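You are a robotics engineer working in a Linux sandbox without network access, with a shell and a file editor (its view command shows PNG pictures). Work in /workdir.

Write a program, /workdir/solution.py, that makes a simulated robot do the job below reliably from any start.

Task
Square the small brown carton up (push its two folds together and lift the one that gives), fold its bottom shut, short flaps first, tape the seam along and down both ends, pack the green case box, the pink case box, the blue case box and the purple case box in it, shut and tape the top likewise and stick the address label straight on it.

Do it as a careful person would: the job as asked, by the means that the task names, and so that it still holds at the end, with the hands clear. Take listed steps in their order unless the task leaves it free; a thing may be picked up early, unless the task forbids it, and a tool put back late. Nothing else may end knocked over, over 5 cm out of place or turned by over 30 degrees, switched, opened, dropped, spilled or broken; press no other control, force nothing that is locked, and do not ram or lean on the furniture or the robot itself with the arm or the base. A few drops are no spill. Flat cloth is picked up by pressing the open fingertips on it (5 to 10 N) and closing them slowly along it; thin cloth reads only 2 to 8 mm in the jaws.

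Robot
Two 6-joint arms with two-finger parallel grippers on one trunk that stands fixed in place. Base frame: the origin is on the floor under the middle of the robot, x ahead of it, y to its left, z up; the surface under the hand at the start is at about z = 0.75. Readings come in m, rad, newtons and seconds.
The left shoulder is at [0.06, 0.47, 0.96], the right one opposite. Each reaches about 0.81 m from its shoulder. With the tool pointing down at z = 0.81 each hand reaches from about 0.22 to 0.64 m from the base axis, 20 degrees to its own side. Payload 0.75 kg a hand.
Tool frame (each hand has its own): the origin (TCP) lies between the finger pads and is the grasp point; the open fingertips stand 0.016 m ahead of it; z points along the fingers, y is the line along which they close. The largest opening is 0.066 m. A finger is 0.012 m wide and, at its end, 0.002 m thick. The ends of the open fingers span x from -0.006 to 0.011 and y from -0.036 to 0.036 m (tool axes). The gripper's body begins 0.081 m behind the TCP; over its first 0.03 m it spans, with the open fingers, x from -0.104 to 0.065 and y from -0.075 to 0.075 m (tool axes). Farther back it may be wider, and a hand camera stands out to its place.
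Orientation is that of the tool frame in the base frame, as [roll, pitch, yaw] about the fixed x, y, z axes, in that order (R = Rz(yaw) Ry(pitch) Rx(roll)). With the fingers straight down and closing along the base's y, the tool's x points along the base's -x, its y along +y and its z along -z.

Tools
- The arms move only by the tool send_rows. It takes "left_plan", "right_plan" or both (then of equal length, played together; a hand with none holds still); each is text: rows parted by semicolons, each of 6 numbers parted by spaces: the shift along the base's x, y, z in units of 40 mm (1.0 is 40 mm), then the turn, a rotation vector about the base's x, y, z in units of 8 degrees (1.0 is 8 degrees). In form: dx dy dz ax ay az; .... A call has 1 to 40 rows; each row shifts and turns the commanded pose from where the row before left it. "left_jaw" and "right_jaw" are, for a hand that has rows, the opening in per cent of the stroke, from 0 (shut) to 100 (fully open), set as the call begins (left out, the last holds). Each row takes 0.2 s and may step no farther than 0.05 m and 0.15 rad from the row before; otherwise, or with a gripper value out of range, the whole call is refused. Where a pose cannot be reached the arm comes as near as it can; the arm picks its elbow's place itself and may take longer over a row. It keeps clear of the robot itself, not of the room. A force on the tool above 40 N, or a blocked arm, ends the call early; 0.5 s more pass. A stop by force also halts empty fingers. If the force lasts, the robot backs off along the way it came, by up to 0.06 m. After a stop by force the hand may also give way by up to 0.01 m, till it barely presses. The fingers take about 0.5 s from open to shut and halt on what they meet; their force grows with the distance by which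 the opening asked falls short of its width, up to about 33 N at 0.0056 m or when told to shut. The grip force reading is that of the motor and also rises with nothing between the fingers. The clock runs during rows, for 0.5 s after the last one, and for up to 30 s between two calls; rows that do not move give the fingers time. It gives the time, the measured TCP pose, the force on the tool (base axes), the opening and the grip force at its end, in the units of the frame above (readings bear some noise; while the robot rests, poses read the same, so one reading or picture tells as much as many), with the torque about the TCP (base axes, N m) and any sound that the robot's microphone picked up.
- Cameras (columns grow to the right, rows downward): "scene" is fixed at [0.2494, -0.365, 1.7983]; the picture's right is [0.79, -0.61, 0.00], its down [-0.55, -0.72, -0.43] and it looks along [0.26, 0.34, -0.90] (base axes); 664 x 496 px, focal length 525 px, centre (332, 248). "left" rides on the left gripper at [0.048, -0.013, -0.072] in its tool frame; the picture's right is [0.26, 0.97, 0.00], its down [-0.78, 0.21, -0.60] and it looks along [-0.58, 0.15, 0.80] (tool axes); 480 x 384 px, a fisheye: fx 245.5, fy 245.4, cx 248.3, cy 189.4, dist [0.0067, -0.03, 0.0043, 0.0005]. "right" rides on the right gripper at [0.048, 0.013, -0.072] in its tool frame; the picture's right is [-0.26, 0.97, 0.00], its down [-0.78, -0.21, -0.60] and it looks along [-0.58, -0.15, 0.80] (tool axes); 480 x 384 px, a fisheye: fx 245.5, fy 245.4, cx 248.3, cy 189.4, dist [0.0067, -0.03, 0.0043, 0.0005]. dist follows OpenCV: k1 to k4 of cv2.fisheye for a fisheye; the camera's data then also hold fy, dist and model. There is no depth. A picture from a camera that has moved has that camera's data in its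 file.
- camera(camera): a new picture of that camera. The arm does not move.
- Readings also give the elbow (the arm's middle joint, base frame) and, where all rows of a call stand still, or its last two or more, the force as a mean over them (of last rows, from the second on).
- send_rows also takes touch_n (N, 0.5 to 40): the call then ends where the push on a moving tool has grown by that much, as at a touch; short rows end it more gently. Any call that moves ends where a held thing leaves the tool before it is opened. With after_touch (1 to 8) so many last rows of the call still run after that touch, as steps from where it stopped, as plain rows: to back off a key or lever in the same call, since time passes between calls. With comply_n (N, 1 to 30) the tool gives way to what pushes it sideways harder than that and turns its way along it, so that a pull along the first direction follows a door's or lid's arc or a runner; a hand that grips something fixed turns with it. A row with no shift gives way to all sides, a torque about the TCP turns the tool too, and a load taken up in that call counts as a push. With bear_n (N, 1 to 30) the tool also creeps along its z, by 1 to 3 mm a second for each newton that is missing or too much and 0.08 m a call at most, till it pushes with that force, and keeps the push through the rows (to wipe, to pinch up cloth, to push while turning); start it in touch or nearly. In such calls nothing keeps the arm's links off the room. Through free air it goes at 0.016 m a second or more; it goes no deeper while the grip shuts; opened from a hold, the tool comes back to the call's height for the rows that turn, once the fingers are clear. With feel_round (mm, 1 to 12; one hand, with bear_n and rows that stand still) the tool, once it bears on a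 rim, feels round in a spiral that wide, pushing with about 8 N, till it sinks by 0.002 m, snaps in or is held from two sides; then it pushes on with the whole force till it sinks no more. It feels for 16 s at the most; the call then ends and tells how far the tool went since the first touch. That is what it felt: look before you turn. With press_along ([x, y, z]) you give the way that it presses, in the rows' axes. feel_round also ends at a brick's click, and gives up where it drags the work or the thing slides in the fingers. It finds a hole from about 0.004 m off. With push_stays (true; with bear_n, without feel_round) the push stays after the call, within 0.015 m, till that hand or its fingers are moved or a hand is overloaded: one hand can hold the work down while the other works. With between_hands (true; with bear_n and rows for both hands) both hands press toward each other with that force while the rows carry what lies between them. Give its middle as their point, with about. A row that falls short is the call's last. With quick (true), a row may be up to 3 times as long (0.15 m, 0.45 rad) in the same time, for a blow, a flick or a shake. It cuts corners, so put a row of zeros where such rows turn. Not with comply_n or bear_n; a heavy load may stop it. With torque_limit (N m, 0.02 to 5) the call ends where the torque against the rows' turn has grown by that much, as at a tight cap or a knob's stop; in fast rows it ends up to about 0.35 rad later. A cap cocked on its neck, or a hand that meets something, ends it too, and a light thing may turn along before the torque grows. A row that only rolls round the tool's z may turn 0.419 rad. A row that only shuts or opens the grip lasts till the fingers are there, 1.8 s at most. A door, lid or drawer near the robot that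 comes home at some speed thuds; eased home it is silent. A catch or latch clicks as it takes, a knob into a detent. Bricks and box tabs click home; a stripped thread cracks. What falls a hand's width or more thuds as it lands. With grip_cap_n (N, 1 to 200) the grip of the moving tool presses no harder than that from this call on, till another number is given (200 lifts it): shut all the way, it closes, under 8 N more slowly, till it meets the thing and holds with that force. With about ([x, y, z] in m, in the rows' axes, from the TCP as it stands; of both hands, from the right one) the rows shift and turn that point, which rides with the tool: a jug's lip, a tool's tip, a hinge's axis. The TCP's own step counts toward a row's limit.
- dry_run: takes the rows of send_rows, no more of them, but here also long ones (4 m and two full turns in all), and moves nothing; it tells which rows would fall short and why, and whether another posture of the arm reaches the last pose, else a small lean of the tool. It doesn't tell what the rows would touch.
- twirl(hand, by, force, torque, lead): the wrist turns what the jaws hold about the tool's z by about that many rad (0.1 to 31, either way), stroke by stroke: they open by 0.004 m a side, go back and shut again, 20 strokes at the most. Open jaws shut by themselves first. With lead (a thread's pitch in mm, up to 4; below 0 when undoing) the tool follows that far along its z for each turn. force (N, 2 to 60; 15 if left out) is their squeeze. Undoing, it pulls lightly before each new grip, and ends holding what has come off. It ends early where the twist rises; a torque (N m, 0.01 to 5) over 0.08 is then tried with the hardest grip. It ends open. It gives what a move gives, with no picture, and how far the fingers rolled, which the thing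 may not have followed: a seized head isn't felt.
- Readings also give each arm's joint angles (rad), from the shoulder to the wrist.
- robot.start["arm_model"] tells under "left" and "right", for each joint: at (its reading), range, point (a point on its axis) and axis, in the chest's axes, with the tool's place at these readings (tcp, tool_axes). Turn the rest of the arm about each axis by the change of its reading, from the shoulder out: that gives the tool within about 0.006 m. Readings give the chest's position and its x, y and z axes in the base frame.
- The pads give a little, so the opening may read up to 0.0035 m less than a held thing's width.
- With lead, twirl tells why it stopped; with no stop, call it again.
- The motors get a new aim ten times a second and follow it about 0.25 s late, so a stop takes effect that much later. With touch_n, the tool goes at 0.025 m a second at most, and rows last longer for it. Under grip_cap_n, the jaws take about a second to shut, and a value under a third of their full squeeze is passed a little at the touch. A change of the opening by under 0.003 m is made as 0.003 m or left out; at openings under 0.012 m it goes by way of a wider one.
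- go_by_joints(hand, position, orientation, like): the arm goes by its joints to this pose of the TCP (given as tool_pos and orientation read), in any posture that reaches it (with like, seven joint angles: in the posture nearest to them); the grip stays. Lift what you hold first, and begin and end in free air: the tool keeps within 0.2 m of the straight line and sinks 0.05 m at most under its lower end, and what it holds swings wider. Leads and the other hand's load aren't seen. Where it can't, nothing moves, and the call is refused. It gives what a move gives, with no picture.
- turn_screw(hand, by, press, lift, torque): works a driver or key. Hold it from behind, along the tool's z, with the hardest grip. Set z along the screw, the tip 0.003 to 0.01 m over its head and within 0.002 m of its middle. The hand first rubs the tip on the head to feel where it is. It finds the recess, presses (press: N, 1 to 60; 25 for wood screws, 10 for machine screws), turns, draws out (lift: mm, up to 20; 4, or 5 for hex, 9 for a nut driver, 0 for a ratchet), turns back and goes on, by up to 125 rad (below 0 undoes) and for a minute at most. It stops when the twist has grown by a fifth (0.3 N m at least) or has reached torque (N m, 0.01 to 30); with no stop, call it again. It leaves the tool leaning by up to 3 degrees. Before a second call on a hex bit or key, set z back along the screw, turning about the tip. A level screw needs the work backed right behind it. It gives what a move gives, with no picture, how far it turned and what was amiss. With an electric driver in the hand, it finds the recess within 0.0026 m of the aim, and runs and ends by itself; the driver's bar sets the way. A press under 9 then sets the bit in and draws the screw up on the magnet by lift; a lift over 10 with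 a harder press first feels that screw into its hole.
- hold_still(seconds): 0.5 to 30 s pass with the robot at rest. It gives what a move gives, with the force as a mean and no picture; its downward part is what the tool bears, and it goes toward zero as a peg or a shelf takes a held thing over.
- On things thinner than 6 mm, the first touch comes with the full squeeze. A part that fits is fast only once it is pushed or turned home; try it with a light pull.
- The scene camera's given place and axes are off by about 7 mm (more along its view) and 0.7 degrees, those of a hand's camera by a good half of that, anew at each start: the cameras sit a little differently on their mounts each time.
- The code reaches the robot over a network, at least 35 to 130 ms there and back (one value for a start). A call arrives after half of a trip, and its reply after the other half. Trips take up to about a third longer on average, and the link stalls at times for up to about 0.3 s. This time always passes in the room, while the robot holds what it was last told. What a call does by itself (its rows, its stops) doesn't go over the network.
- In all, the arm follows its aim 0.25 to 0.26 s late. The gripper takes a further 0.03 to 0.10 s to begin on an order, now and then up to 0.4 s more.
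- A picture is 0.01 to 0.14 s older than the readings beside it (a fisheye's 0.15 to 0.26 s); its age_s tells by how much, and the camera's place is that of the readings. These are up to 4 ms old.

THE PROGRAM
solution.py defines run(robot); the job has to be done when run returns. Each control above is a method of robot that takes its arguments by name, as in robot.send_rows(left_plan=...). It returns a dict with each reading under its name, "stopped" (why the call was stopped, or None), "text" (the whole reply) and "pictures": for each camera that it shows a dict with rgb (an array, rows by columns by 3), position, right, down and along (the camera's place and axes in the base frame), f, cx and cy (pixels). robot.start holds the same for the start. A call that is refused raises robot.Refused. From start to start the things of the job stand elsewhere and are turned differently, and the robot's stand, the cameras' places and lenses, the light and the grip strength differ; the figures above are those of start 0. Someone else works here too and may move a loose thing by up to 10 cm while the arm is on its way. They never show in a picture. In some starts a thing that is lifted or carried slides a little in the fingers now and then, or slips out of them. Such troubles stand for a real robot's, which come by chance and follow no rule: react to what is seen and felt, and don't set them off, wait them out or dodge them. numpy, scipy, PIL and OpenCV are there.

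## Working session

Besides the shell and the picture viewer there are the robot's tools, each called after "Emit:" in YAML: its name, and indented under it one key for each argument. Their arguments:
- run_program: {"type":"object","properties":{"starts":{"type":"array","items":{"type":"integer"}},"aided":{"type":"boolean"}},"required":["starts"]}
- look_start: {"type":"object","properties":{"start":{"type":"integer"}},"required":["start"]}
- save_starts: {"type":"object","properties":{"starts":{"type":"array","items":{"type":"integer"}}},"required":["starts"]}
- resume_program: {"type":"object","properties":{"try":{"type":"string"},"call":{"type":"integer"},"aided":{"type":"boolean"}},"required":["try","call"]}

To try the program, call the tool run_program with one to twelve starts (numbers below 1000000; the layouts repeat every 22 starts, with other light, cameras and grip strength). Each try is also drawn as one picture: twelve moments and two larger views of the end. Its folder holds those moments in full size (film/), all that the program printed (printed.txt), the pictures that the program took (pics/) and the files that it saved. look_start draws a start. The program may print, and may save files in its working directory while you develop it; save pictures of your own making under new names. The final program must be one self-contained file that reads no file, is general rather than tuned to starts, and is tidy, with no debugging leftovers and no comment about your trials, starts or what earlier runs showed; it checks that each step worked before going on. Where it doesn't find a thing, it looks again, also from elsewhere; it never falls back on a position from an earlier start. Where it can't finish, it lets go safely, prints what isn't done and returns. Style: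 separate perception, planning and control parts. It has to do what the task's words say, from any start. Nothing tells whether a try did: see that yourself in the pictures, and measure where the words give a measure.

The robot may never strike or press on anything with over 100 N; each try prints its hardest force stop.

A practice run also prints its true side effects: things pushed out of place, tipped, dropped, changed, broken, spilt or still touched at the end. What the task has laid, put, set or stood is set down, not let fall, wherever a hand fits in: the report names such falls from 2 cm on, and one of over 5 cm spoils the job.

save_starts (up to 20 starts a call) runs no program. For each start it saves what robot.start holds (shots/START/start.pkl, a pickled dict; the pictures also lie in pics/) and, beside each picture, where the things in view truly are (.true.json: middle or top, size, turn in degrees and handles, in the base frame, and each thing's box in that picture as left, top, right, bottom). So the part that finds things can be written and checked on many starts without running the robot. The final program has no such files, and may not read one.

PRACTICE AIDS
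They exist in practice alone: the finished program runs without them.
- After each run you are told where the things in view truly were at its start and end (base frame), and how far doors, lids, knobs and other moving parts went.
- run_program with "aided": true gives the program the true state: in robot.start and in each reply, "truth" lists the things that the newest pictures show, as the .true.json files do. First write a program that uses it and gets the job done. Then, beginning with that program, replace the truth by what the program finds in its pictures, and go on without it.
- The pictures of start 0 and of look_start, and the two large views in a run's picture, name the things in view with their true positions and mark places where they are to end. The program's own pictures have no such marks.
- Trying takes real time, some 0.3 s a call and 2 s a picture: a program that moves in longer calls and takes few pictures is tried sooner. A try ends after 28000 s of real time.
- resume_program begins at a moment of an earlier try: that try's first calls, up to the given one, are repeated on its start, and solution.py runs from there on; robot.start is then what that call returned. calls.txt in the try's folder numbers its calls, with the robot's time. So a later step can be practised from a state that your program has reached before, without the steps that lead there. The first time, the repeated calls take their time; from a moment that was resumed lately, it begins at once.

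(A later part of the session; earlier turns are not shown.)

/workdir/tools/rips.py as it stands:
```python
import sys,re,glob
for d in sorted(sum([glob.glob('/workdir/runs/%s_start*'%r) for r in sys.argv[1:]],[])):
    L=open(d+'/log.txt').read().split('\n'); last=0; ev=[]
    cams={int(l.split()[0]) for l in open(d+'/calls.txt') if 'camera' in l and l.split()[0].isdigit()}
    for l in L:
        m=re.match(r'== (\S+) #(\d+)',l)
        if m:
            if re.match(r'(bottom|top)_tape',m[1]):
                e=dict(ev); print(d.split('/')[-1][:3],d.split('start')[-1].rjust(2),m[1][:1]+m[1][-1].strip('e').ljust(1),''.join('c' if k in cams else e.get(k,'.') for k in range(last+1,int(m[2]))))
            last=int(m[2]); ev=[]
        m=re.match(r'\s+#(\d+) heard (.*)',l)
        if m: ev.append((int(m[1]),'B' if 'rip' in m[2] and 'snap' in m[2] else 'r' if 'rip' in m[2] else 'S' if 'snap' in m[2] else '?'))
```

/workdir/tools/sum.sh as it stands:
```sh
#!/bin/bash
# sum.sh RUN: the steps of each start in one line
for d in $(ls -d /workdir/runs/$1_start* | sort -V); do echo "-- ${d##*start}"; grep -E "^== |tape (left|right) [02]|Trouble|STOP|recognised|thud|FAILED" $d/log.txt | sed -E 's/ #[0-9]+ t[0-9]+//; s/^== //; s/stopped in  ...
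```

Emit:
run_program:
  starts: [89,90,95,94,97,99,100,101,102,91]

```text
start 89: the program ran to its end; ended at 1901 s after 963 calls; force stops 0; side effects: none; picture: runs/125_start89/film.png
truly, at the start (base frame, m): green case box middle [0.346, 0.102, 0.769], turned -41.0 degrees; small brown carton inside top [0.435, -0.085, 0.838], turned -90.0 degrees; pink case box middle [0.376, 0.24, 0.769], turned 170.0 degrees; blue case box middle [0.487, 0.139, 0.769], turned 90.0 degrees; purple case box middle [0.692, -0.273, 0.769], turned -83.0 degrees; address label middle [0.625, 0.16, 0.825], turned -90.0 degrees; small brown carton left bottom flap middle [0.39, -0.05, 0.759], turned to 0.0 degrees (shut 90.0, open 0.0); small brown carton front bottom flap middle [0.386, -0.085, 0.752], turned to 0.0 degrees (shut 90.0, open 0.0); small brown carton back bottom flap middle [0.386, -0.255, 0.762], turned to 0.0 degrees (shut 90.0, open 0.0); small brown carton left wall middle [0.48, -0.05, 0.759], turned to 2.0 degrees (shut 90.0, open 0.0); small brown carton back wall middle [0.48, -0.255, 0.762], turned to 178.0 degrees (shut 90.0, open 0.0); small brown carton left top flap middle [0.57, -0.05, 0.759], turned to 0.0 degrees (shut 90.0, open 0.0); small brown carton front top flap middle [0.574, -0.085, 0.752], turned to 0.0 degrees (shut 90.0, open 0.0)
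truly, at the end (base frame, m): small brown carton middle [0.475, -0.082, 0.802], turned -34.0 degrees; address label middle [0.402, -0.192, 0.855], turned -124.0 degrees
truly, parts that move: small brown carton left bottom flap turns from 90 (shut) to 0 (open) degrees: 0 at the start, 0 to 136.4 on the way, 89.7 at the end; small brown carton front bottom flap turns from 90 (shut) to 0 (open) degrees: 0 at the start, 0 to 90.3 on the way, 90 at the end; small brown carton back bottom flap turns from 90 (shut) to 0 (open) degrees: 0 at the start, -5 to 90.3 on the way, 90 at the end; small brown carton left wall turns from 90 (shut) to 0 (open) degrees: 2 at the start, 2 to 135 on the way, 87.8 at the end; small brown carton back wall turns from 90 (shut) to 0 (open) degrees: 178 at the start, 45 to 178 on the way, 92.2 at the end; small brown carton left top flap turns from 90 (shut) to 0 (open) degrees: 0 at the start, 0 to 124.3 on the way, 90 at the end; small brown carton front top flap turns from 90 (shut) to 0 (open) degrees: 0 at the start, -1.6 to 90.3 on the way, 90.2 at the end; small brown carton back top flap turns from 90 (shut) to 0 (open) degrees: 0 at the start, -1 to 90.3 on the way, 90.3 at the end
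Trouble at "flip": the carton has not come out as it should
Trouble at "flip": the carton has not come out as it should
Trouble at "top short": the flaps have not come out as they should
END #963 t1900 skew -0.2

start 90: the program ran to its end; ended at 1572 s after 832 calls; force stops 0; side effects: none; picture: runs/125_start90/film.png
truly, at the start (base frame, m): small brown carton middle [0.47, -0.055, 0.752], turned -107.0 degrees; green case box middle [0.392, 0.154, 0.769], turned 98.0 degrees; small brown carton inside top [0.427, -0.042, 0.838], turned -107.0 degrees; pink case box middle [0.309, 0.292, 0.769], turned 46.0 degrees; blue case box middle [0.506, 0.171, 0.769], turned 63.0 degrees; purple case box middle [0.628, -0.281, 0.769], turned 67.0 degrees; address label middle [0.65, 0.155, 0.825], turned -60.0 degrees; small brown carton back bottom flap middle [0.331, -0.191, 0.762], turned to 0.0 degrees (shut 90.0, open 0.0); small brown carton front bottom flap middle [0.38, -0.028, 0.752], turned to 0.0 degrees (shut 90.0, open 0.0); small brown carton left bottom flap middle [0.394, 0.004, 0.759], turned to 0.0 degrees (shut 90.0, open 0.0); label feeder middle [0.673, 0.168, 0.787], turned -60.0 degrees; small brown carton back wall middle [0.421, -0.218, 0.762], turned to 178.0 degrees (shut 90.0, open 0.0); small brown carton left wall middle [0.48, -0.022, 0.759], turned to 2.0 degrees (shut 90.0, open 0.0); small brown carton back top flap middle [0.511, -0.245, 0.762], turned to 0.0 degrees (shut 90.0, open 0.0); small brown carton front top flap middle [0.56, -0.082, 0.752], turned to 0.0 degrees (shut 90.0, open 0.0); small brown carton left top flap middle [0.566, -0.048, 0.759], turned to 0.0 degrees (shut 90.0, open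 0.0)
truly, at the end (base frame, m): small brown carton middle [0.48, -0.085, 0.802], turned -35.0 degrees; address label middle [0.405, -0.192, 0.855], turned -125.0 degrees; red tape gun middle [0.443, -0.453, 0.779], turned 8.0 degrees
truly, parts that move: small brown carton back bottom flap turns from 90 (shut) to 0 (open) degrees: 0 at the start, -2.9 to 90.3 on the way, 90 at the end; small brown carton front bottom flap turns from 90 (shut) to 0 (open) degrees: 0 at the start, 0 to 90.3 on the way, 90 at the end; small brown carton left bottom flap turns from 90 (shut) to 0 (open) degrees: 0 at the start, 0 to 134.8 on the way, 89.7 at the end; small brown carton back wall turns from 90 (shut) to 0 (open) degrees: 178 at the start, 45 to 178 on the way, 92.2 at the end; small brown carton left wall turns from 90 (shut) to 0 (open) degrees: 2 at the start, 2 to 135 on the way, 87.8 at the end; small brown carton back top flap turns from 90 (shut) to 0 (open) degrees: 0 at the start, -0.2 to 90.3 on the way, 90.3 at the end; small brown carton front top flap turns from 90 (shut) to 0 (open) degrees: 0 at the start, -0.2 to 90.3 on the way, 90.2 at the end; small brown carton left top flap turns from 90 (shut) to 0 (open) degrees: 0 at the start, 0 to 126.8 on the way, 90 at the end
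END #832 t1572 skew -0.1

start 95: the program ran to its end; ended at 1555 s after 837 calls; force stops 0; side effects: none; picture: runs/125_start95/film.png
truly, at the start (base frame, m): small brown carton middle [0.464, 0.007, 0.752], turned -103.0 degrees; green case box middle [0.406, 0.201, 0.769], turned 83.0 degrees; small brown carton inside top [0.42, 0.017, 0.838], turned -103.0 degrees; pink case box middle [0.347, 0.336, 0.769], turned -52.0 degrees; blue case box middle [0.53, 0.302, 0.769], turned -89.0 degrees; purple case box middle [0.649, -0.228, 0.769], turned 103.0 degrees; address label middle [0.632, 0.248, 0.825], turned -113.0 degrees; small brown carton front bottom flap middle [0.372, 0.027, 0.752], turned to 0.0 degrees (shut 90.0, open 0.0); small brown carton left bottom flap middle [0.384, 0.061, 0.759], turned to 0.0 degrees (shut 90.0, open 0.0); small brown carton back bottom flap middle [0.335, -0.138, 0.762], turned to 0.0 degrees (shut 90.0, open 0.0); small brown carton left wall middle [0.472, 0.041, 0.759], turned to 2.0 degrees (shut 90.0, open 0.0); small brown carton back wall middle [0.427, -0.159, 0.762], turned to 178.0 degrees (shut 90.0, open 0.0); small brown carton front top flap middle [0.556, -0.013, 0.752], turned to 0.0 degrees (shut 90.0, open 0.0); small brown carton left top flap middle [0.559, 0.022, 0.759], turned to 0.0 degrees (shut 90.0, open 0.0); small brown carton back top flap middle [0.519, -0.179, 0.762], turned to 0.0 degrees (shut 90.0, open 0.0); label feeder middle [0.656, 0.237, 0.787], turned -113.0 degrees
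truly, at the end (base frame, m): small brown carton middle [0.48, -0.084, 0.802], turned -36.0 degrees; address label middle [0.406, -0.193, 0.855], turned -127.0 degrees
truly, parts that move: small brown carton front bottom flap turns from 90 (shut) to 0 (open) degrees: 0 at the start, 0 to 90.3 on the way, 90 at the end; small brown carton left bottom flap turns from 90 (shut) to 0 (open) degrees: 0 at the start, 0 to 136.5 on the way, 89.7 at the end; small brown carton back bottom flap turns from 90 (shut) to 0 (open) degrees: 0 at the start, -5.5 to 90.3 on the way, 90 at the end; small brown carton left wall turns from 90 (shut) to 0 (open) degrees: 2 at the start, 2 to 135 on the way, 87.8 at the end; small brown carton back wall turns from 90 (shut) to 0 (open) degrees: 178 at the start, 45 to 178 on the way, 92.2 at the end; small brown carton front top flap turns from 90 (shut) to 0 (open) degrees: 0 at the start, -0.7 to 90.3 on the way, 90.2 at the end; small brown carton left top flap turns from 90 (shut) to 0 (open) degrees: 0 at the start, -0.1 to 125.9 on the way, 90 at the end; small brown carton back top flap turns from 90 (shut) to 0 (open) degrees: 0 at the start, 0 to 90.3 on the way, 90.3 at the end
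END #837 t1554 skew -1.0

start 94: the program ran to its end; ended at 1569 s after 822 calls; force stops 0; side effects: none; picture: runs/125_start94/film.png
truly, at the start (base frame, m): small brown carton middle [0.48, -0.035, 0.752], turned -90.0 degrees; green case box middle [0.347, 0.157, 0.769], turned 0.0 degrees; small brown carton inside top [0.435, -0.035, 0.838], turned -90.0 degrees; pink case box middle [0.393, 0.293, 0.769], turned 163.0 degrees; blue case box middle [0.502, 0.21, 0.769], turned -87.0 degrees; purple case box middle [0.699, -0.167, 0.769], turned 71.0 degrees; address label middle [0.625, 0.21, 0.825], turned -90.0 degrees; small brown carton front bottom flap middle [0.386, -0.035, 0.752], turned to 0.0 degrees (shut 90.0, open 0.0); small brown carton left bottom flap middle [0.39, 0.0, 0.759], turned to 0.0 degrees (shut 90.0, open 0.0); small brown carton back bottom flap middle [0.386, -0.205, 0.762], turned to 0.0 degrees (shut 90.0, open 0.0); small brown carton left wall middle [0.48, 0.0, 0.759], turned to 2.0 degrees (shut 90.0, open 0.0); small brown carton back wall middle [0.48, -0.205, 0.762], turned to 178.0 degrees (shut 90.0, open 0.0); small brown carton front top flap middle [0.574, -0.035, 0.752], turned to 0.0 degrees (shut 90.0, open 0.0); small brown carton left top flap middle [0.57, 0.0, 0.759], turned to 0.0 degrees (shut 90.0, open 0.0); small brown carton back top flap middle [0.574, -0.205, 0.762], turned to 0.0 degrees (shut 90.0, open 0.0); label feeder middle [0.651, 0.21, 0.787], turned -90.0 degrees
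truly, at the end (base frame, m): small brown carton middle [0.475, -0.089, 0.802], turned -36.0 degrees; address label middle [0.399, -0.196, 0.855], turned -126.0 degrees
truly, parts that move: small brown carton front bottom flap turns from 90 (shut) to 0 (open) degrees: 0 at the start, 0 to 90.3 on the way, 90 at the end; small brown carton left bottom flap turns from 90 (shut) to 0 (open) degrees: 0 at the start, 0 to 137.6 on the way, 89.7 at the end; small brown carton back bottom flap turns from 90 (shut) to 0 (open) degrees: 0 at the start, -2.2 to 90.3 on the way, 90 at the end; small brown carton left wall turns from 90 (shut) to 0 (open) degrees: 2 at the start, 2 to 135 on the way, 87.8 at the end; small brown carton back wall turns from 90 (shut) to 0 (open) degrees: 178 at the start, 45 to 178 on the way, 92.2 at the end; small brown carton front top flap turns from 90 (shut) to 0 (open) degrees: 0 at the start, -0.3 to 90.3 on the way, 90.2 at the end; small brown carton left top flap turns from 90 (shut) to 0 (open) degrees: 0 at the start, 0 to 121.7 on the way, 90 at the end; small brown carton back top flap turns from 90 (shut) to 0 (open) degrees: 0 at the start, 0 to 90.3 on the way, 90.3 at the end
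END #822 t1568 skew -0.3

start 97: the program ran to its end; ended at 1698 s after 920 calls; force stops 0; side effects: none; picture: runs/125_start97/film.png
truly, at the start (base frame, m): small brown carton middle [0.424, -0.052, 0.752], turned -92.0 degrees; green case box middle [0.452, 0.159, 0.769], turned 160.0 degrees; small brown carton inside top [0.38, -0.05, 0.838], turned -92.0 degrees; pink case box middle [0.32, 0.205, 0.769], turned -113.0 degrees; blue case box middle [0.462, 0.27, 0.769], turned -177.0 degrees; purple case box middle [0.609, -0.24, 0.769], turned -79.0 degrees; address label middle [0.644, 0.19, 0.825], turned -59.0 degrees; small brown carton front bottom flap middle [0.33, -0.049, 0.752], turned to 0.0 degrees (shut 90.0, open 0.0); small brown carton left bottom flap middle [0.336, -0.014, 0.759], turned to 0.0 degrees (shut 90.0, open 0.0); small brown carton back bottom flap middle [0.324, -0.218, 0.762], turned to 0.0 degrees (shut 90.0, open 0.0); small brown carton left wall middle [0.425, -0.017, 0.759], turned to 2.0 degrees (shut 90.0, open 0.0); small brown carton back wall middle [0.417, -0.222, 0.762], turned to 178.0 degrees (shut 90.0, open 0.0); small brown carton front top flap middle [0.518, -0.056, 0.752], turned to 0.0 degrees (shut 90.0, open 0.0); small brown carton left top flap middle [0.515, -0.021, 0.759], turned to 0.0 degrees (shut 90.0, open 0.0); small brown carton back top flap middle [0.511, -0.226, 0.762], turned to 0.0 degrees (shut 90.0, open 0.0); label feeder middle [0.666, 0.204, 0.787], turned -59.0 degrees
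truly, at the end (base frame, m): small brown carton middle [0.489, -0.085, 0.802], turned -36.0 degrees; address label middle [0.416, -0.194, 0.855], turned -126.0 degrees; red tape gun middle [0.44, -0.45, 0.779], turned 7.0 degrees
truly, parts that move: small brown carton front bottom flap turns from 90 (shut) to 0 (open) degrees: 0 at the start, 0 to 90.3 on the way, 90 at the end; small brown carton left bottom flap turns from 90 (shut) to 0 (open) degrees: 0 at the start, 0 to 135.8 on the way, 89.7 at the end; small brown carton back bottom flap turns from 90 (shut) to 0 (open) degrees: 0 at the start, -2.1 to 90.3 on the way, 90 at the end; small brown carton left wall turns from 90 (shut) to 0 (open) degrees: 2 at the start, 2 to 135 on the way, 87.8 at the end; small brown carton back wall turns from 90 (shut) to 0 (open) degrees: 178 at the start, 45 to 178 on the way, 92.2 at the end; small brown carton front top flap turns from 90 (shut) to 0 (open) degrees: 0 at the start, -0.5 to 90.3 on the way, 90.2 at the end; small brown carton left top flap turns from 90 (shut) to 0 (open) degrees: 0 at the start, 0 to 127.9 on the way, 90 at the end; small brown carton back top flap turns from 90 (shut) to 0 (open) degrees: 0 at the start, 0 to 90.3 on the way, 90.2 at the end
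Trouble at "flip": the carton has not come out as it should
Trouble at "flip": the carton has not come out as it should
END #920 t1697 skew -0.3

start 99: the program ran to its end; ended at 1798 s after 985 calls; force stops 0; side effects: none; picture: runs/125_start99/film.png
truly, at the start (base frame, m): small brown carton middle [0.437, -0.079, 0.752], turned -72.0 degrees; green case box middle [0.424, 0.128, 0.769], turned 76.0 degrees; small brown carton inside top [0.394, -0.092, 0.838], turned -72.0 degrees; pink case box middle [0.428, 0.249, 0.769], turned 7.0 degrees; blue case box middle [0.56, 0.272, 0.769], turned -70.0 degrees; purple case box middle [0.692, -0.267, 0.769], turned 123.0 degrees; address label middle [0.609, 0.129, 0.825], turned -113.0 degrees; small brown carton left bottom flap middle [0.341, -0.072, 0.759], turned to 0.0 degrees (shut 90.0, open 0.0); small brown carton front bottom flap middle [0.348, -0.107, 0.752], turned to 0.0 degrees (shut 90.0, open 0.0); small brown carton left wall middle [0.426, -0.045, 0.759], turned to 2.0 degrees (shut 90.0, open 0.0); small brown carton back bottom flap middle [0.399, -0.269, 0.762], turned to 0.0 degrees (shut 90.0, open 0.0); small brown carton back wall middle [0.488, -0.241, 0.762], turned to 178.0 degrees (shut 90.0, open 0.0); small brown carton left top flap middle [0.512, -0.018, 0.759], turned to 0.0 degrees (shut 90.0, open 0.0); small brown carton front top flap middle [0.526, -0.05, 0.752], turned to 0.0 degrees (shut 90.0, open 0.0); label feeder middle [0.633, 0.119, 0.787], turned -113.0 degrees; small brown carton back top flap middle [0.578, -0.212, 0.762], turned to 0.0 degrees (shut 90.0, open 0.0)
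truly, at the end (base frame, m): small brown carton middle [0.482, -0.083, 0.802], turned -35.0 degrees; address label middle [0.409, -0.19, 0.855], turned -125.0 degrees
truly, parts that move: small brown carton left bottom flap turns from 90 (shut) to 0 (open) degrees: 0 at the start, 0 to 137.5 on the way, 89.7 at the end; small brown carton front bottom flap turns from 90 (shut) to 0 (open) degrees: 0 at the start, 0 to 90.3 on the way, 90 at the end; small brown carton left wall turns from 90 (shut) to 0 (open) degrees: 2 at the start, 2 to 135 on the way, 87.8 at the end; small brown carton back bottom flap turns from 90 (shut) to 0 (open) degrees: 0 at the start, -3 to 90.3 on the way, 90 at the end; small brown carton back wall turns from 90 (shut) to 0 (open) degrees: 178 at the start, 45 to 178 on the way, 92.2 at the end; small brown carton left top flap turns from 90 (shut) to 0 (open) degrees: 0 at the start, 0 to 124.4 on the way, 89.9 at the end; small brown carton front top flap turns from 90 (shut) to 0 (open) degrees: 0 at the start, -0.6 to 90.3 on the way, 90.2 at the end; small brown carton back top flap turns from 90 (shut) to 0 (open) degrees: 0 at the start, 0 to 90.3 on the way, 90.2 at the end
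END #985 t1798 skew 0.1

start 100: the program ran to its end; ended at 1500 s after 815 calls; force stops 0; side effects: none; picture: runs/125_start100/film.png
truly, at the start (base frame, m): small brown carton middle [0.468, -0.053, 0.752], turned -100.0 degrees; green case box middle [0.321, 0.163, 0.769], turned 154.0 degrees; small brown carton inside top [0.424, -0.045, 0.838], turned -100.0 degrees; pink case box middle [0.347, 0.341, 0.769], turned 16.0 degrees; blue case box middle [0.507, 0.17, 0.769], turned -122.0 degrees; purple case box middle [0.644, -0.156, 0.769], turned 162.0 degrees; address label middle [0.654, 0.166, 0.825], turned -104.0 degrees; small brown carton back bottom flap middle [0.345, -0.204, 0.762], turned to 0.0 degrees (shut 90.0, open 0.0); small brown carton front bottom flap middle [0.375, -0.036, 0.752], turned to 0.0 degrees (shut 90.0, open 0.0); small brown carton left bottom flap middle [0.385, -0.003, 0.759], turned to 0.0 degrees (shut 90.0, open 0.0); small brown carton back wall middle [0.438, -0.22, 0.762], turned to 178.0 degrees (shut 90.0, open 0.0); small brown carton left wall middle [0.474, -0.018, 0.759], turned to 2.0 degrees (shut 90.0, open 0.0); small brown carton back top flap middle [0.53, -0.237, 0.762], turned to 0.0 degrees (shut 90.0, open 0.0); small brown carton front top flap middle [0.56, -0.07, 0.752], turned to 0.0 degrees (shut 90.0, open 0.0); small brown carton left top flap middle [0.562, -0.034, 0.759], turned to 0.0 degrees (shut 90.0, open 0.0); label feeder middle [0.679, 0.159, 0.787], turned -104.0 degrees
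truly, at the end (base frame, m): small brown carton middle [0.487, -0.084, 0.802], turned -35.0 degrees; address label middle [0.417, -0.189, 0.855], turned -126.0 degrees; red tape gun middle [0.445, -0.443, 0.779], turned 8.0 degrees
truly, parts that move: small brown carton back bottom flap turns from 90 (shut) to 0 (open) degrees: 0 at the start, -4.3 to 90.3 on the way, 90 at the end; small brown carton front bottom flap turns from 90 (shut) to 0 (open) degrees: 0 at the start, 0 to 90.3 on the way, 90 at the end; small brown carton left bottom flap turns from 90 (shut) to 0 (open) degrees: 0 at the start, 0 to 135.2 on the way, 89.7 at the end; small brown carton back wall turns from 90 (shut) to 0 (open) degrees: 178 at the start, 45 to 178 on the way, 92 at the end; small brown carton left wall turns from 90 (shut) to 0 (open) degrees: 2 at the start, 2 to 135 on the way, 88 at the end; small brown carton back top flap turns from 90 (shut) to 0 (open) degrees: 0 at the start, 0 to 90.3 on the way, 90.3 at the end; small brown carton front top flap turns from 90 (shut) to 0 (open) degrees: 0 at the start, -0.5 to 90.3 on the way, 90.2 at the end; small brown carton left top flap turns from 90 (shut) to 0 (open) degrees: 0 at the start, 0 to 127.9 on the way, 90 at the end
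END #815 t1500 skew -0.3

start 101: the program ran to its end; ended at 1874 s after 1002 calls; force stops 0; side effects: none; picture: runs/125_start101/film.png
truly, at the start (base frame, m): green case box middle [0.511, 0.143, 0.769], turned -108.0 degrees; small brown carton inside top [0.374, -0.094, 0.838], turned -75.0 degrees; pink case box middle [0.373, 0.13, 0.769], turned -22.0 degrees; blue case box middle [0.533, 0.284, 0.769], turned -180.0 degrees; purple case box middle [0.701, -0.221, 0.769], turned -95.0 degrees; address label middle [0.65, 0.098, 0.825], turned -105.0 degrees; small brown carton left bottom flap middle [0.321, -0.072, 0.759], turned to 0.0 degrees (shut 90.0, open 0.0); small brown carton front bottom flap middle [0.327, -0.107, 0.752], turned to 0.0 degrees (shut 90.0, open 0.0); small brown carton left wall middle [0.408, -0.048, 0.759], turned to 2.0 degrees (shut 90.0, open 0.0); small brown carton back bottom flap middle [0.371, -0.271, 0.762], turned to 0.0 degrees (shut 90.0, open 0.0); small brown carton back wall middle [0.462, -0.246, 0.762], turned to 178.0 degrees (shut 90.0, open 0.0); small brown carton left top flap middle [0.495, -0.025, 0.759], turned to 0.0 degrees (shut 90.0, open 0.0); small brown carton front top flap middle [0.508, -0.058, 0.752], turned to 0.0 degrees (shut 90.0, open 0.0); small brown carton back top flap middle [0.552, -0.222, 0.762], turned to 0.0 degrees (shut 90.0, open 0.0)
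truly, at the end (base frame, m): small brown carton middle [0.486, -0.094, 0.802], turned -36.0 degrees; address label middle [0.408, -0.201, 0.855], turned -127.0 degrees
truly, parts that move: small brown carton left bottom flap turns from 90 (shut) to 0 (open) degrees: 0 at the start, -0.3 to 135.8 on the way, 89.7 at the end; small brown carton front bottom flap turns from 90 (shut) to 0 (open) degrees: 0 at the start, 0 to 90.3 on the way, 90 at the end; small brown carton left wall turns from 90 (shut) to 0 (open) degrees: 2 at the start, 2 to 135 on the way, 88.1 at the end; small brown carton back bottom flap turns from 90 (shut) to 0 (open) degrees: 0 at the start, -1.1 to 90.3 on the way, 90 at the end; small brown carton back wall turns from 90 (shut) to 0 (open) degrees: 178 at the start, 45 to 178 on the way, 91.9 at the end; small brown carton left top flap turns from 90 (shut) to 0 (open) degrees: 0 at the start, 0 to 126.5 on the way, 90 at the end; small brown carton front top flap turns from 90 (shut) to 0 (open) degrees: 0 at the start, -0.1 to 90.3 on the way, 90.2 at the end; small brown carton back top flap turns from 90 (shut) to 0 (open) degrees: 0 at the start, -0.2 to 90.3 on the way, 90.3 at the end
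Trouble at "square": the fold did not give
Trouble at "square": the fold did not give
Trouble at "gun": the tape gun has slid in the fingers
Trouble at "purple": stopped in row 5 (left hand): the held thing left the tool; the commanded pose is now the measured one
Trouble at "gun": stopped in row 8 (right hand): the held thing left the tool; the commanded pose is now the measured one
END #1002 t1873 skew -0.5

start 102: the program ran to its end; ended at 1509 s after 823 calls; force stops 0; side effects: none; picture: runs/125_start102/film.png
truly, at the start (base frame, m): small brown carton middle [0.397, -0.079, 0.752], turned -85.0 degrees; green case box middle [0.372, 0.122, 0.769], turned -8.0 degrees; small brown carton inside top [0.353, -0.083, 0.838], turned -85.0 degrees; pink case box middle [0.373, 0.234, 0.769], turned -117.0 degrees; blue case box middle [0.524, 0.132, 0.769], turned -166.0 degrees; purple case box middle [0.609, -0.181, 0.769], turned 92.0 degrees; address label middle [0.673, 0.134, 0.825], turned -110.0 degrees; small brown carton front bottom flap middle [0.304, -0.088, 0.752], turned to 0.0 degrees (shut 90.0, open 0.0); small brown carton left bottom flap middle [0.305, -0.052, 0.759], turned to 0.0 degrees (shut 90.0, open 0.0); small brown carton left wall middle [0.394, -0.044, 0.759], turned to 2.0 degrees (shut 90.0, open 0.0); small brown carton back bottom flap middle [0.319, -0.257, 0.762], turned to 0.0 degrees (shut 90.0, open 0.0); small brown carton back wall middle [0.412, -0.249, 0.762], turned to 178.0 degrees (shut 90.0, open 0.0); small brown carton left top flap middle [0.484, -0.036, 0.759], turned to 0.0 degrees (shut 90.0, open 0.0); small brown carton front top flap middle [0.491, -0.071, 0.752], turned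 to 0.0 degrees (shut 90.0, open 0.0); small brown carton back top flap middle [0.506, -0.24, 0.762], turned to 0.0 degrees (shut 90.0, open 0.0)
truly, at the end (base frame, m): small brown carton middle [0.481, -0.09, 0.802], turned -37.0 degrees; address label middle [0.406, -0.198, 0.855], turned -127.0 degrees
truly, parts that move: small brown carton front bottom flap turns from 90 (shut) to 0 (open) degrees: 0 at the start, 0 to 90.3 on the way, 90 at the end; small brown carton left bottom flap turns from 90 (shut) to 0 (open) degrees: 0 at the start, 0 to 136.1 on the way, 89.7 at the end; small brown carton left wall turns from 90 (shut) to 0 (open) degrees: 2 at the start, 2 to 135 on the way, 87.8 at the end; small brown carton back bottom flap turns from 90 (shut) to 0 (open) degrees: 0 at the start, -3.6 to 90.3 on the way, 90 at the end; small brown carton back wall turns from 90 (shut) to 0 (open) degrees: 178 at the start, 45 to 178 on the way, 92.2 at the end; small brown carton left top flap turns from 90 (shut) to 0 (open) degrees: 0 at the start, 0 to 127.9 on the way, 90 at the end; small brown carton front top flap turns from 90 (shut) to 0 (open) degrees: 0 at the start, -0.1 to 90.3 on the way, 90.2 at the end; small brown carton back top flap turns from 90 (shut) to 0 (open) degrees: 0 at the start, 0 to 90.3 on the way, 90.2 at the end
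END #823 t1509 skew -0.4

start 91: the program ran to its end; ended at 1527 s after 831 calls; force stops 0; side effects: none; picture: runs/125_start91/film.png
truly, at the start (base frame, m): small brown carton middle [0.437, -0.069, 0.752], turned -93.0 degrees; green case box middle [0.385, 0.203, 0.769], turned 4.0 degrees; small brown carton inside top [0.392, -0.067, 0.838], turned -93.0 degrees; pink case box middle [0.504, 0.169, 0.769], turned -90.0 degrees; blue case box middle [0.62, 0.096, 0.769], turned 49.0 degrees; purple case box middle [0.657, -0.251, 0.769], turned 134.0 degrees; address label middle [0.652, 0.243, 0.825], turned -73.0 degrees; small brown carton left bottom flap middle [0.349, -0.029, 0.759], turned to 0.0 degrees (shut 90.0, open 0.0); small brown carton front bottom flap middle [0.343, -0.064, 0.752], turned to 0.0 degrees (shut 90.0, open 0.0); small brown carton left wall middle [0.439, -0.034, 0.759], turned to 2.0 degrees (shut 90.0, open 0.0); small brown carton back bottom flap middle [0.334, -0.234, 0.762], turned to 0.0 degrees (shut 90.0, open 0.0); small brown carton left top flap middle [0.529, -0.039, 0.759], turned to 0.0 degrees (shut 90.0, open 0.0); small brown carton back wall middle [0.428, -0.239, 0.762], turned to 178.0 degrees (shut 90.0, open 0.0); small brown carton front top flap middle [0.531, -0.074, 0.752], turned to 0.0 degrees (shut 90.0, open 0.0); label feeder middle [0.677, 0.251, 0.787], turned -73.0 degrees; small brown carton back top flap middle [0.522, -0.244, 0.762], turned to 0.0 degrees (shut 90.0, open 0.0)
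truly, at the end (base frame, m): small brown carton middle [0.481, -0.088, 0.802], turned -37.0 degrees; address label middle [0.406, -0.19, 0.855], turned -126.0 degrees
truly, parts that move: small brown carton left bottom flap turns from 90 (shut) to 0 (open) degrees: 0 at the start, 0 to 136.7 on the way, 89.7 at the end; small brown carton front bottom flap turns from 90 (shut) to 0 (open) degrees: 0 at the start, 0 to 90.3 on the way, 90 at the end; small brown carton left wall turns from 90 (shut) to 0 (open) degrees: 2 at the start, 2 to 135 on the way, 87.8 at the end; small brown carton back bottom flap turns from 90 (shut) to 0 (open) degrees: 0 at the start, -0.8 to 90.3 on the way, 90 at the end; small brown carton left top flap turns from 90 (shut) to 0 (open) degrees: 0 at the start, 0 to 126.5 on the way, 90 at the end; small brown carton back wall turns from 90 (shut) to 0 (open) degrees: 178 at the start, 45 to 178 on the way, 92.2 at the end; small brown carton front top flap turns from 90 (shut) to 0 (open) degrees: 0 at the start, -0.6 to 90.3 on the way, 90.2 at the end; small brown carton back top flap turns from 90 (shut) to 0 (open) degrees: 0 at the start, 0 to 90.3 on the way, 90.3 at the end
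END #831 t1526 skew 1.1
```

```bash
cd /workdir; tools/sum.sh 125 | cut -c1-900; python3 tools/rips.py 125; python3 tools/fin.py 125
```

```text
-- 89
survey c_pink c_blue c_green flat c_purple c_purple2 c_purple3 square stand b_short b_fork >b_long b_long #306 STOP (right hand): left >b_tape gun b_tape gun_back 0.058 0.06 b_inspect >flip recognised 1 1 [ 0.4 0.05 0. 2.27 0. 1. 90. 90. 90. 90. ] Trouble at "flip": the carton has not come out as it should flip recognised 1 1 [ 0.4 0.05 0. 2.3 0. 0.94 90. 90. 90. 90. ] recognised 1 3 [ 0.4 0.05 0. 1.72 0. 2.02 90.24 92.03 89.74 89.77] recover recognised 3 1 [ 0.38 0.05 0. -1.66 90. 1.1 90. 90. 90. 90. ] Trouble at "flip": the carton has not come out as it should flip2 recover2 >green green pink blue >purple purple >top_short recognised 3 3 [ 0.41 -0.11 0. -3.3 0. 1.36 77.27 -0.58 79.75 4.69] Trouble at "top short": the flaps have not come out as they should top_short recognised 3 1 [ 0.41 -0.11 0. -4.07 0. 1.98 75.39 1.68 76.64 2.56] recover3 top_fork top_long >top_tape gun2 top_tape gun
-- 90
survey c_pink c_blue c_green flat flat2 c_purple c_purple2 square stand b_short b_fork b_long >b_tape gun b_tape gun_back 0.06 0.06 b_inspect >flip flip green pink blue purple >top_short top_short top_fork top_long >top_tape gun2 top_tape gun_back2 0.084 0.084 top_inspect peel label label_inspect 
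-- 91
survey c_green c_pink flat c_blue c_purple c_blue2 c_blue3 square stand b_short b_fork b_long >b_tape gun b_tape gun_back 0.06 0.06 b_inspect >flip flip green pink blue purple purple2 >top_short top_short top_fork top_long >top_tape gun2 top_tape gun_back2 0.084 0.084 top_inspect peel label label_inspect 
-- 94
survey c_pink c_blue c_green flat c_purple c_purple2 c_purple3 square stand b_short b_fork b_long >b_tape gun b_tape gun_back 0.06 0.062 b_inspect >flip flip green pink blue purple >top_short top_short top_fork top_long >top_tape gun2 top_tape gun_back2 0.084 0.084 top_inspect peel label label_inspect 
-- 95
survey c_pink c_blue c_green flat c_purple c_purple2 c_purple3 square stand b_short b_fork b_long >b_tape gun b_tape gun_back 0.06 0.06 b_inspect >flip flip green pink blue purple >top_short top_short top_fork top_long >top_tape gun2 top_tape gun_back2 0.084 0.084 top_inspect peel label label_inspect 
-- 97
survey c_blue c_pink c_green c_purple c_purple2 square stand b_short b_fork b_long >b_tape gun b_tape gun_back 0.06 0.06 b_inspect >flip recognised 1 1 [ 0.4 0.05 0. 2.51 0. 1.12 87.59 90. 90. 82.55] Trouble at "flip": the carton has not come out as it should flip recognised 1 1 [ 0.4 0.05 0. 2.49 0. 1.13 87.59 90. 90. 82.66] recognised 1 3 [ 0.4 0.05 0. 2.27 0. 1.78 86.07 92.45 91.07 90.65] recover recognised 1 1 [ 0.4 0.05 0. 5.01 0. -2.52 87.92 86.37 90. 87.87] Trouble at "flip": the carton has not come out as it should flip2 recognised 1 1 [ 0.4 0.05 0. 5.03 0. -2.54 87.99 86.44 90. 87.93] recognised 1 3 [ 0.4 0.05 0. 4.96 0. -2.42 89.47 88.6 90.11 94.43] recover2 >flip2 flip3 green pink blue purple >top_short top_short top_fork top_long #757 STOP (right hand): left #759 STOP (right hand): left >top_tape gun2 top_tape gun_back2 0.084 0.084 top_inspect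 peel label label_inspect 
-- 99
survey c_pink c_green flat c_blue c_purple c_purple2 c_purple3 square stand b_short b_fork b_long >b_tape gun b_tape gun_back 0.06 0.06 b_inspect >flip flip green pink blue purple >top_short top_short top_fork top_long >top_tape gun2 top_tape gun_back2 0.04 0.084 top_inspect gun3 top_tape2 gun_back3 0.084 0.084 top_inspect2 peel label label_inspect 
-- 100
survey c_pink c_blue c_green flat c_purple c_purple2 square stand b_short b_fork b_long >b_tape gun b_tape gun_back 0.06 0.06 b_inspect >flip flip green pink blue purple >top_short top_short top_fork top_long >top_tape gun2 top_tape gun_back2 0.084 0.084 top_inspect peel label label_inspect 
-- 101
survey c_blue c_green c_pink flat c_purple c_purple2 c_purple3 Trouble at "square": the fold did not give square recognised 3 3 [ 0.42 -0.15 0. 12.31 -90. -85.77 0. 0. 0. 0. ] recover Trouble at "square": the fold did not give square2 recover2 flat2 square3 stand b_short b_fork b_long >b_tape Trouble at "gun": the tape gun has slid in the fingers gun recover3 gun_back gun2 b_tape gun_back2 0.06 0.06 b_inspect >flip flip green pink blue #632 STOP (left hand): left Trouble at "purple": (left hand): left purple recover4 purple2 >top_short top_short top_fork top_long #801 STOP (right hand): left #803 STOP (right hand): left >top_tape #827 STOP (right hand): left Trouble at "gun": (right hand): left gun3 recover5 gun4 top_tape gun_back3 0.084 0.084 top_inspect peel label label_inspect 
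-- 102
survey c_pink c_blue c_blue2 c_blue3 c_green c_purple c_purple2 flat square stand b_short b_fork b_long >b_tape gun b_tape gun_back 0.058 0.062 b_inspect >flip flip green pink blue purple >top_short top_short top_fork top_long >top_tape gun2 top_tape gun_back2 0.084 0.084 top_inspect peel label label_inspect 
125 100 b  .c....c...c.c....rr.r...rrr........rrrr.....c.c...r..r...S....
125 100 t  .c...c..c.c...r..r....rrr........rrrr.....c.c...r.r.r..S....
125 101 b  .c.....c..c.c.....rr.....r.r........rrrrr....c.c...r..r...S....
125 101 t  ..c....c..c.c.....rr.r....rr..........rrrr.....c.c...r...r..S....
125 102 b  .c.....c...c.c.....r.r....rrr........rrrrr....c.c....r.r...S....
125 102 t  .c...c..c.c.....rr.....rrr.......rrrr.....c.c...r.rB..S....
125 89 b  .c....c...c.c.....r.r.r...rr.........rrrr.....c.c...r.r...S....
125 89 t  .c....c..c.c..r.rr..r..rr........rrrr.....c.c...r..r..S....
125 90 b  .c...c...c.c.....rr.r...rrr.........rrrr.....c.c...r..r...S....
125 90 t  .c...c..c.c..r.r.r...rrr........rrrr.....c.c.....r..r..S....
125 91 b  .c...c...c.c.....r.r....rrr........rrrr.....c.c...r..r...S....
125 91 t  .c.....c..c.c.....rrr....rrr.........rrrr.....c.c...r..r.B.S....
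125 94 b  .c...c...c.c..r.r.....rrr........rrrr.....c.c...r..r...S....
125 94 t  .c...c..c.c....rrr....rrr..........rrrr.....c.c...rr..r..S....
125 95 b  .c.....c...c.c....r..r....rrr........rrrr.....c.c....r..r...S....
125 95 t  .c.....c..c.c.....r.rr...rrr..........rrrr.....c.c....r.r..S....
125 97 b  .c...c...c.c...r..rr...rrr........rrrr.....c.c......r......c.c...rr.....S....
125 97 t  .c....c..c.c...rr.r...rrr........rrrrr....c.c...r.rr.B.S....
125 99 b  .c...c...c.c....rr....rrr..........rrrr.....c.c....r.r...S....
125 99 t  .c....c..c.c....rr...r..rr.......rrrr.....c.c.....r.......c.c.............c.c...........S....
125 99 t2 .c.....c..c.c..rr.....rrr....r...rrrr.....c.c.....r......c.c.............c.c.......r...S....
89 inspections {0: 1, 1: 1}
90 inspections {0: 1, 1: 1}
91 inspections {0: 1, 1: 1}
94 inspections {0: 1, 1: 1}
95 inspections {0: 1, 1: 1}
97 inspections {0: 1, 1: 1}
99 inspections {0: 1, 1: 2}
100 inspections {0: 1, 1: 1}
101 inspections {0: 1, 1: 2}
102 inspections {0: 1, 1: 1}
```

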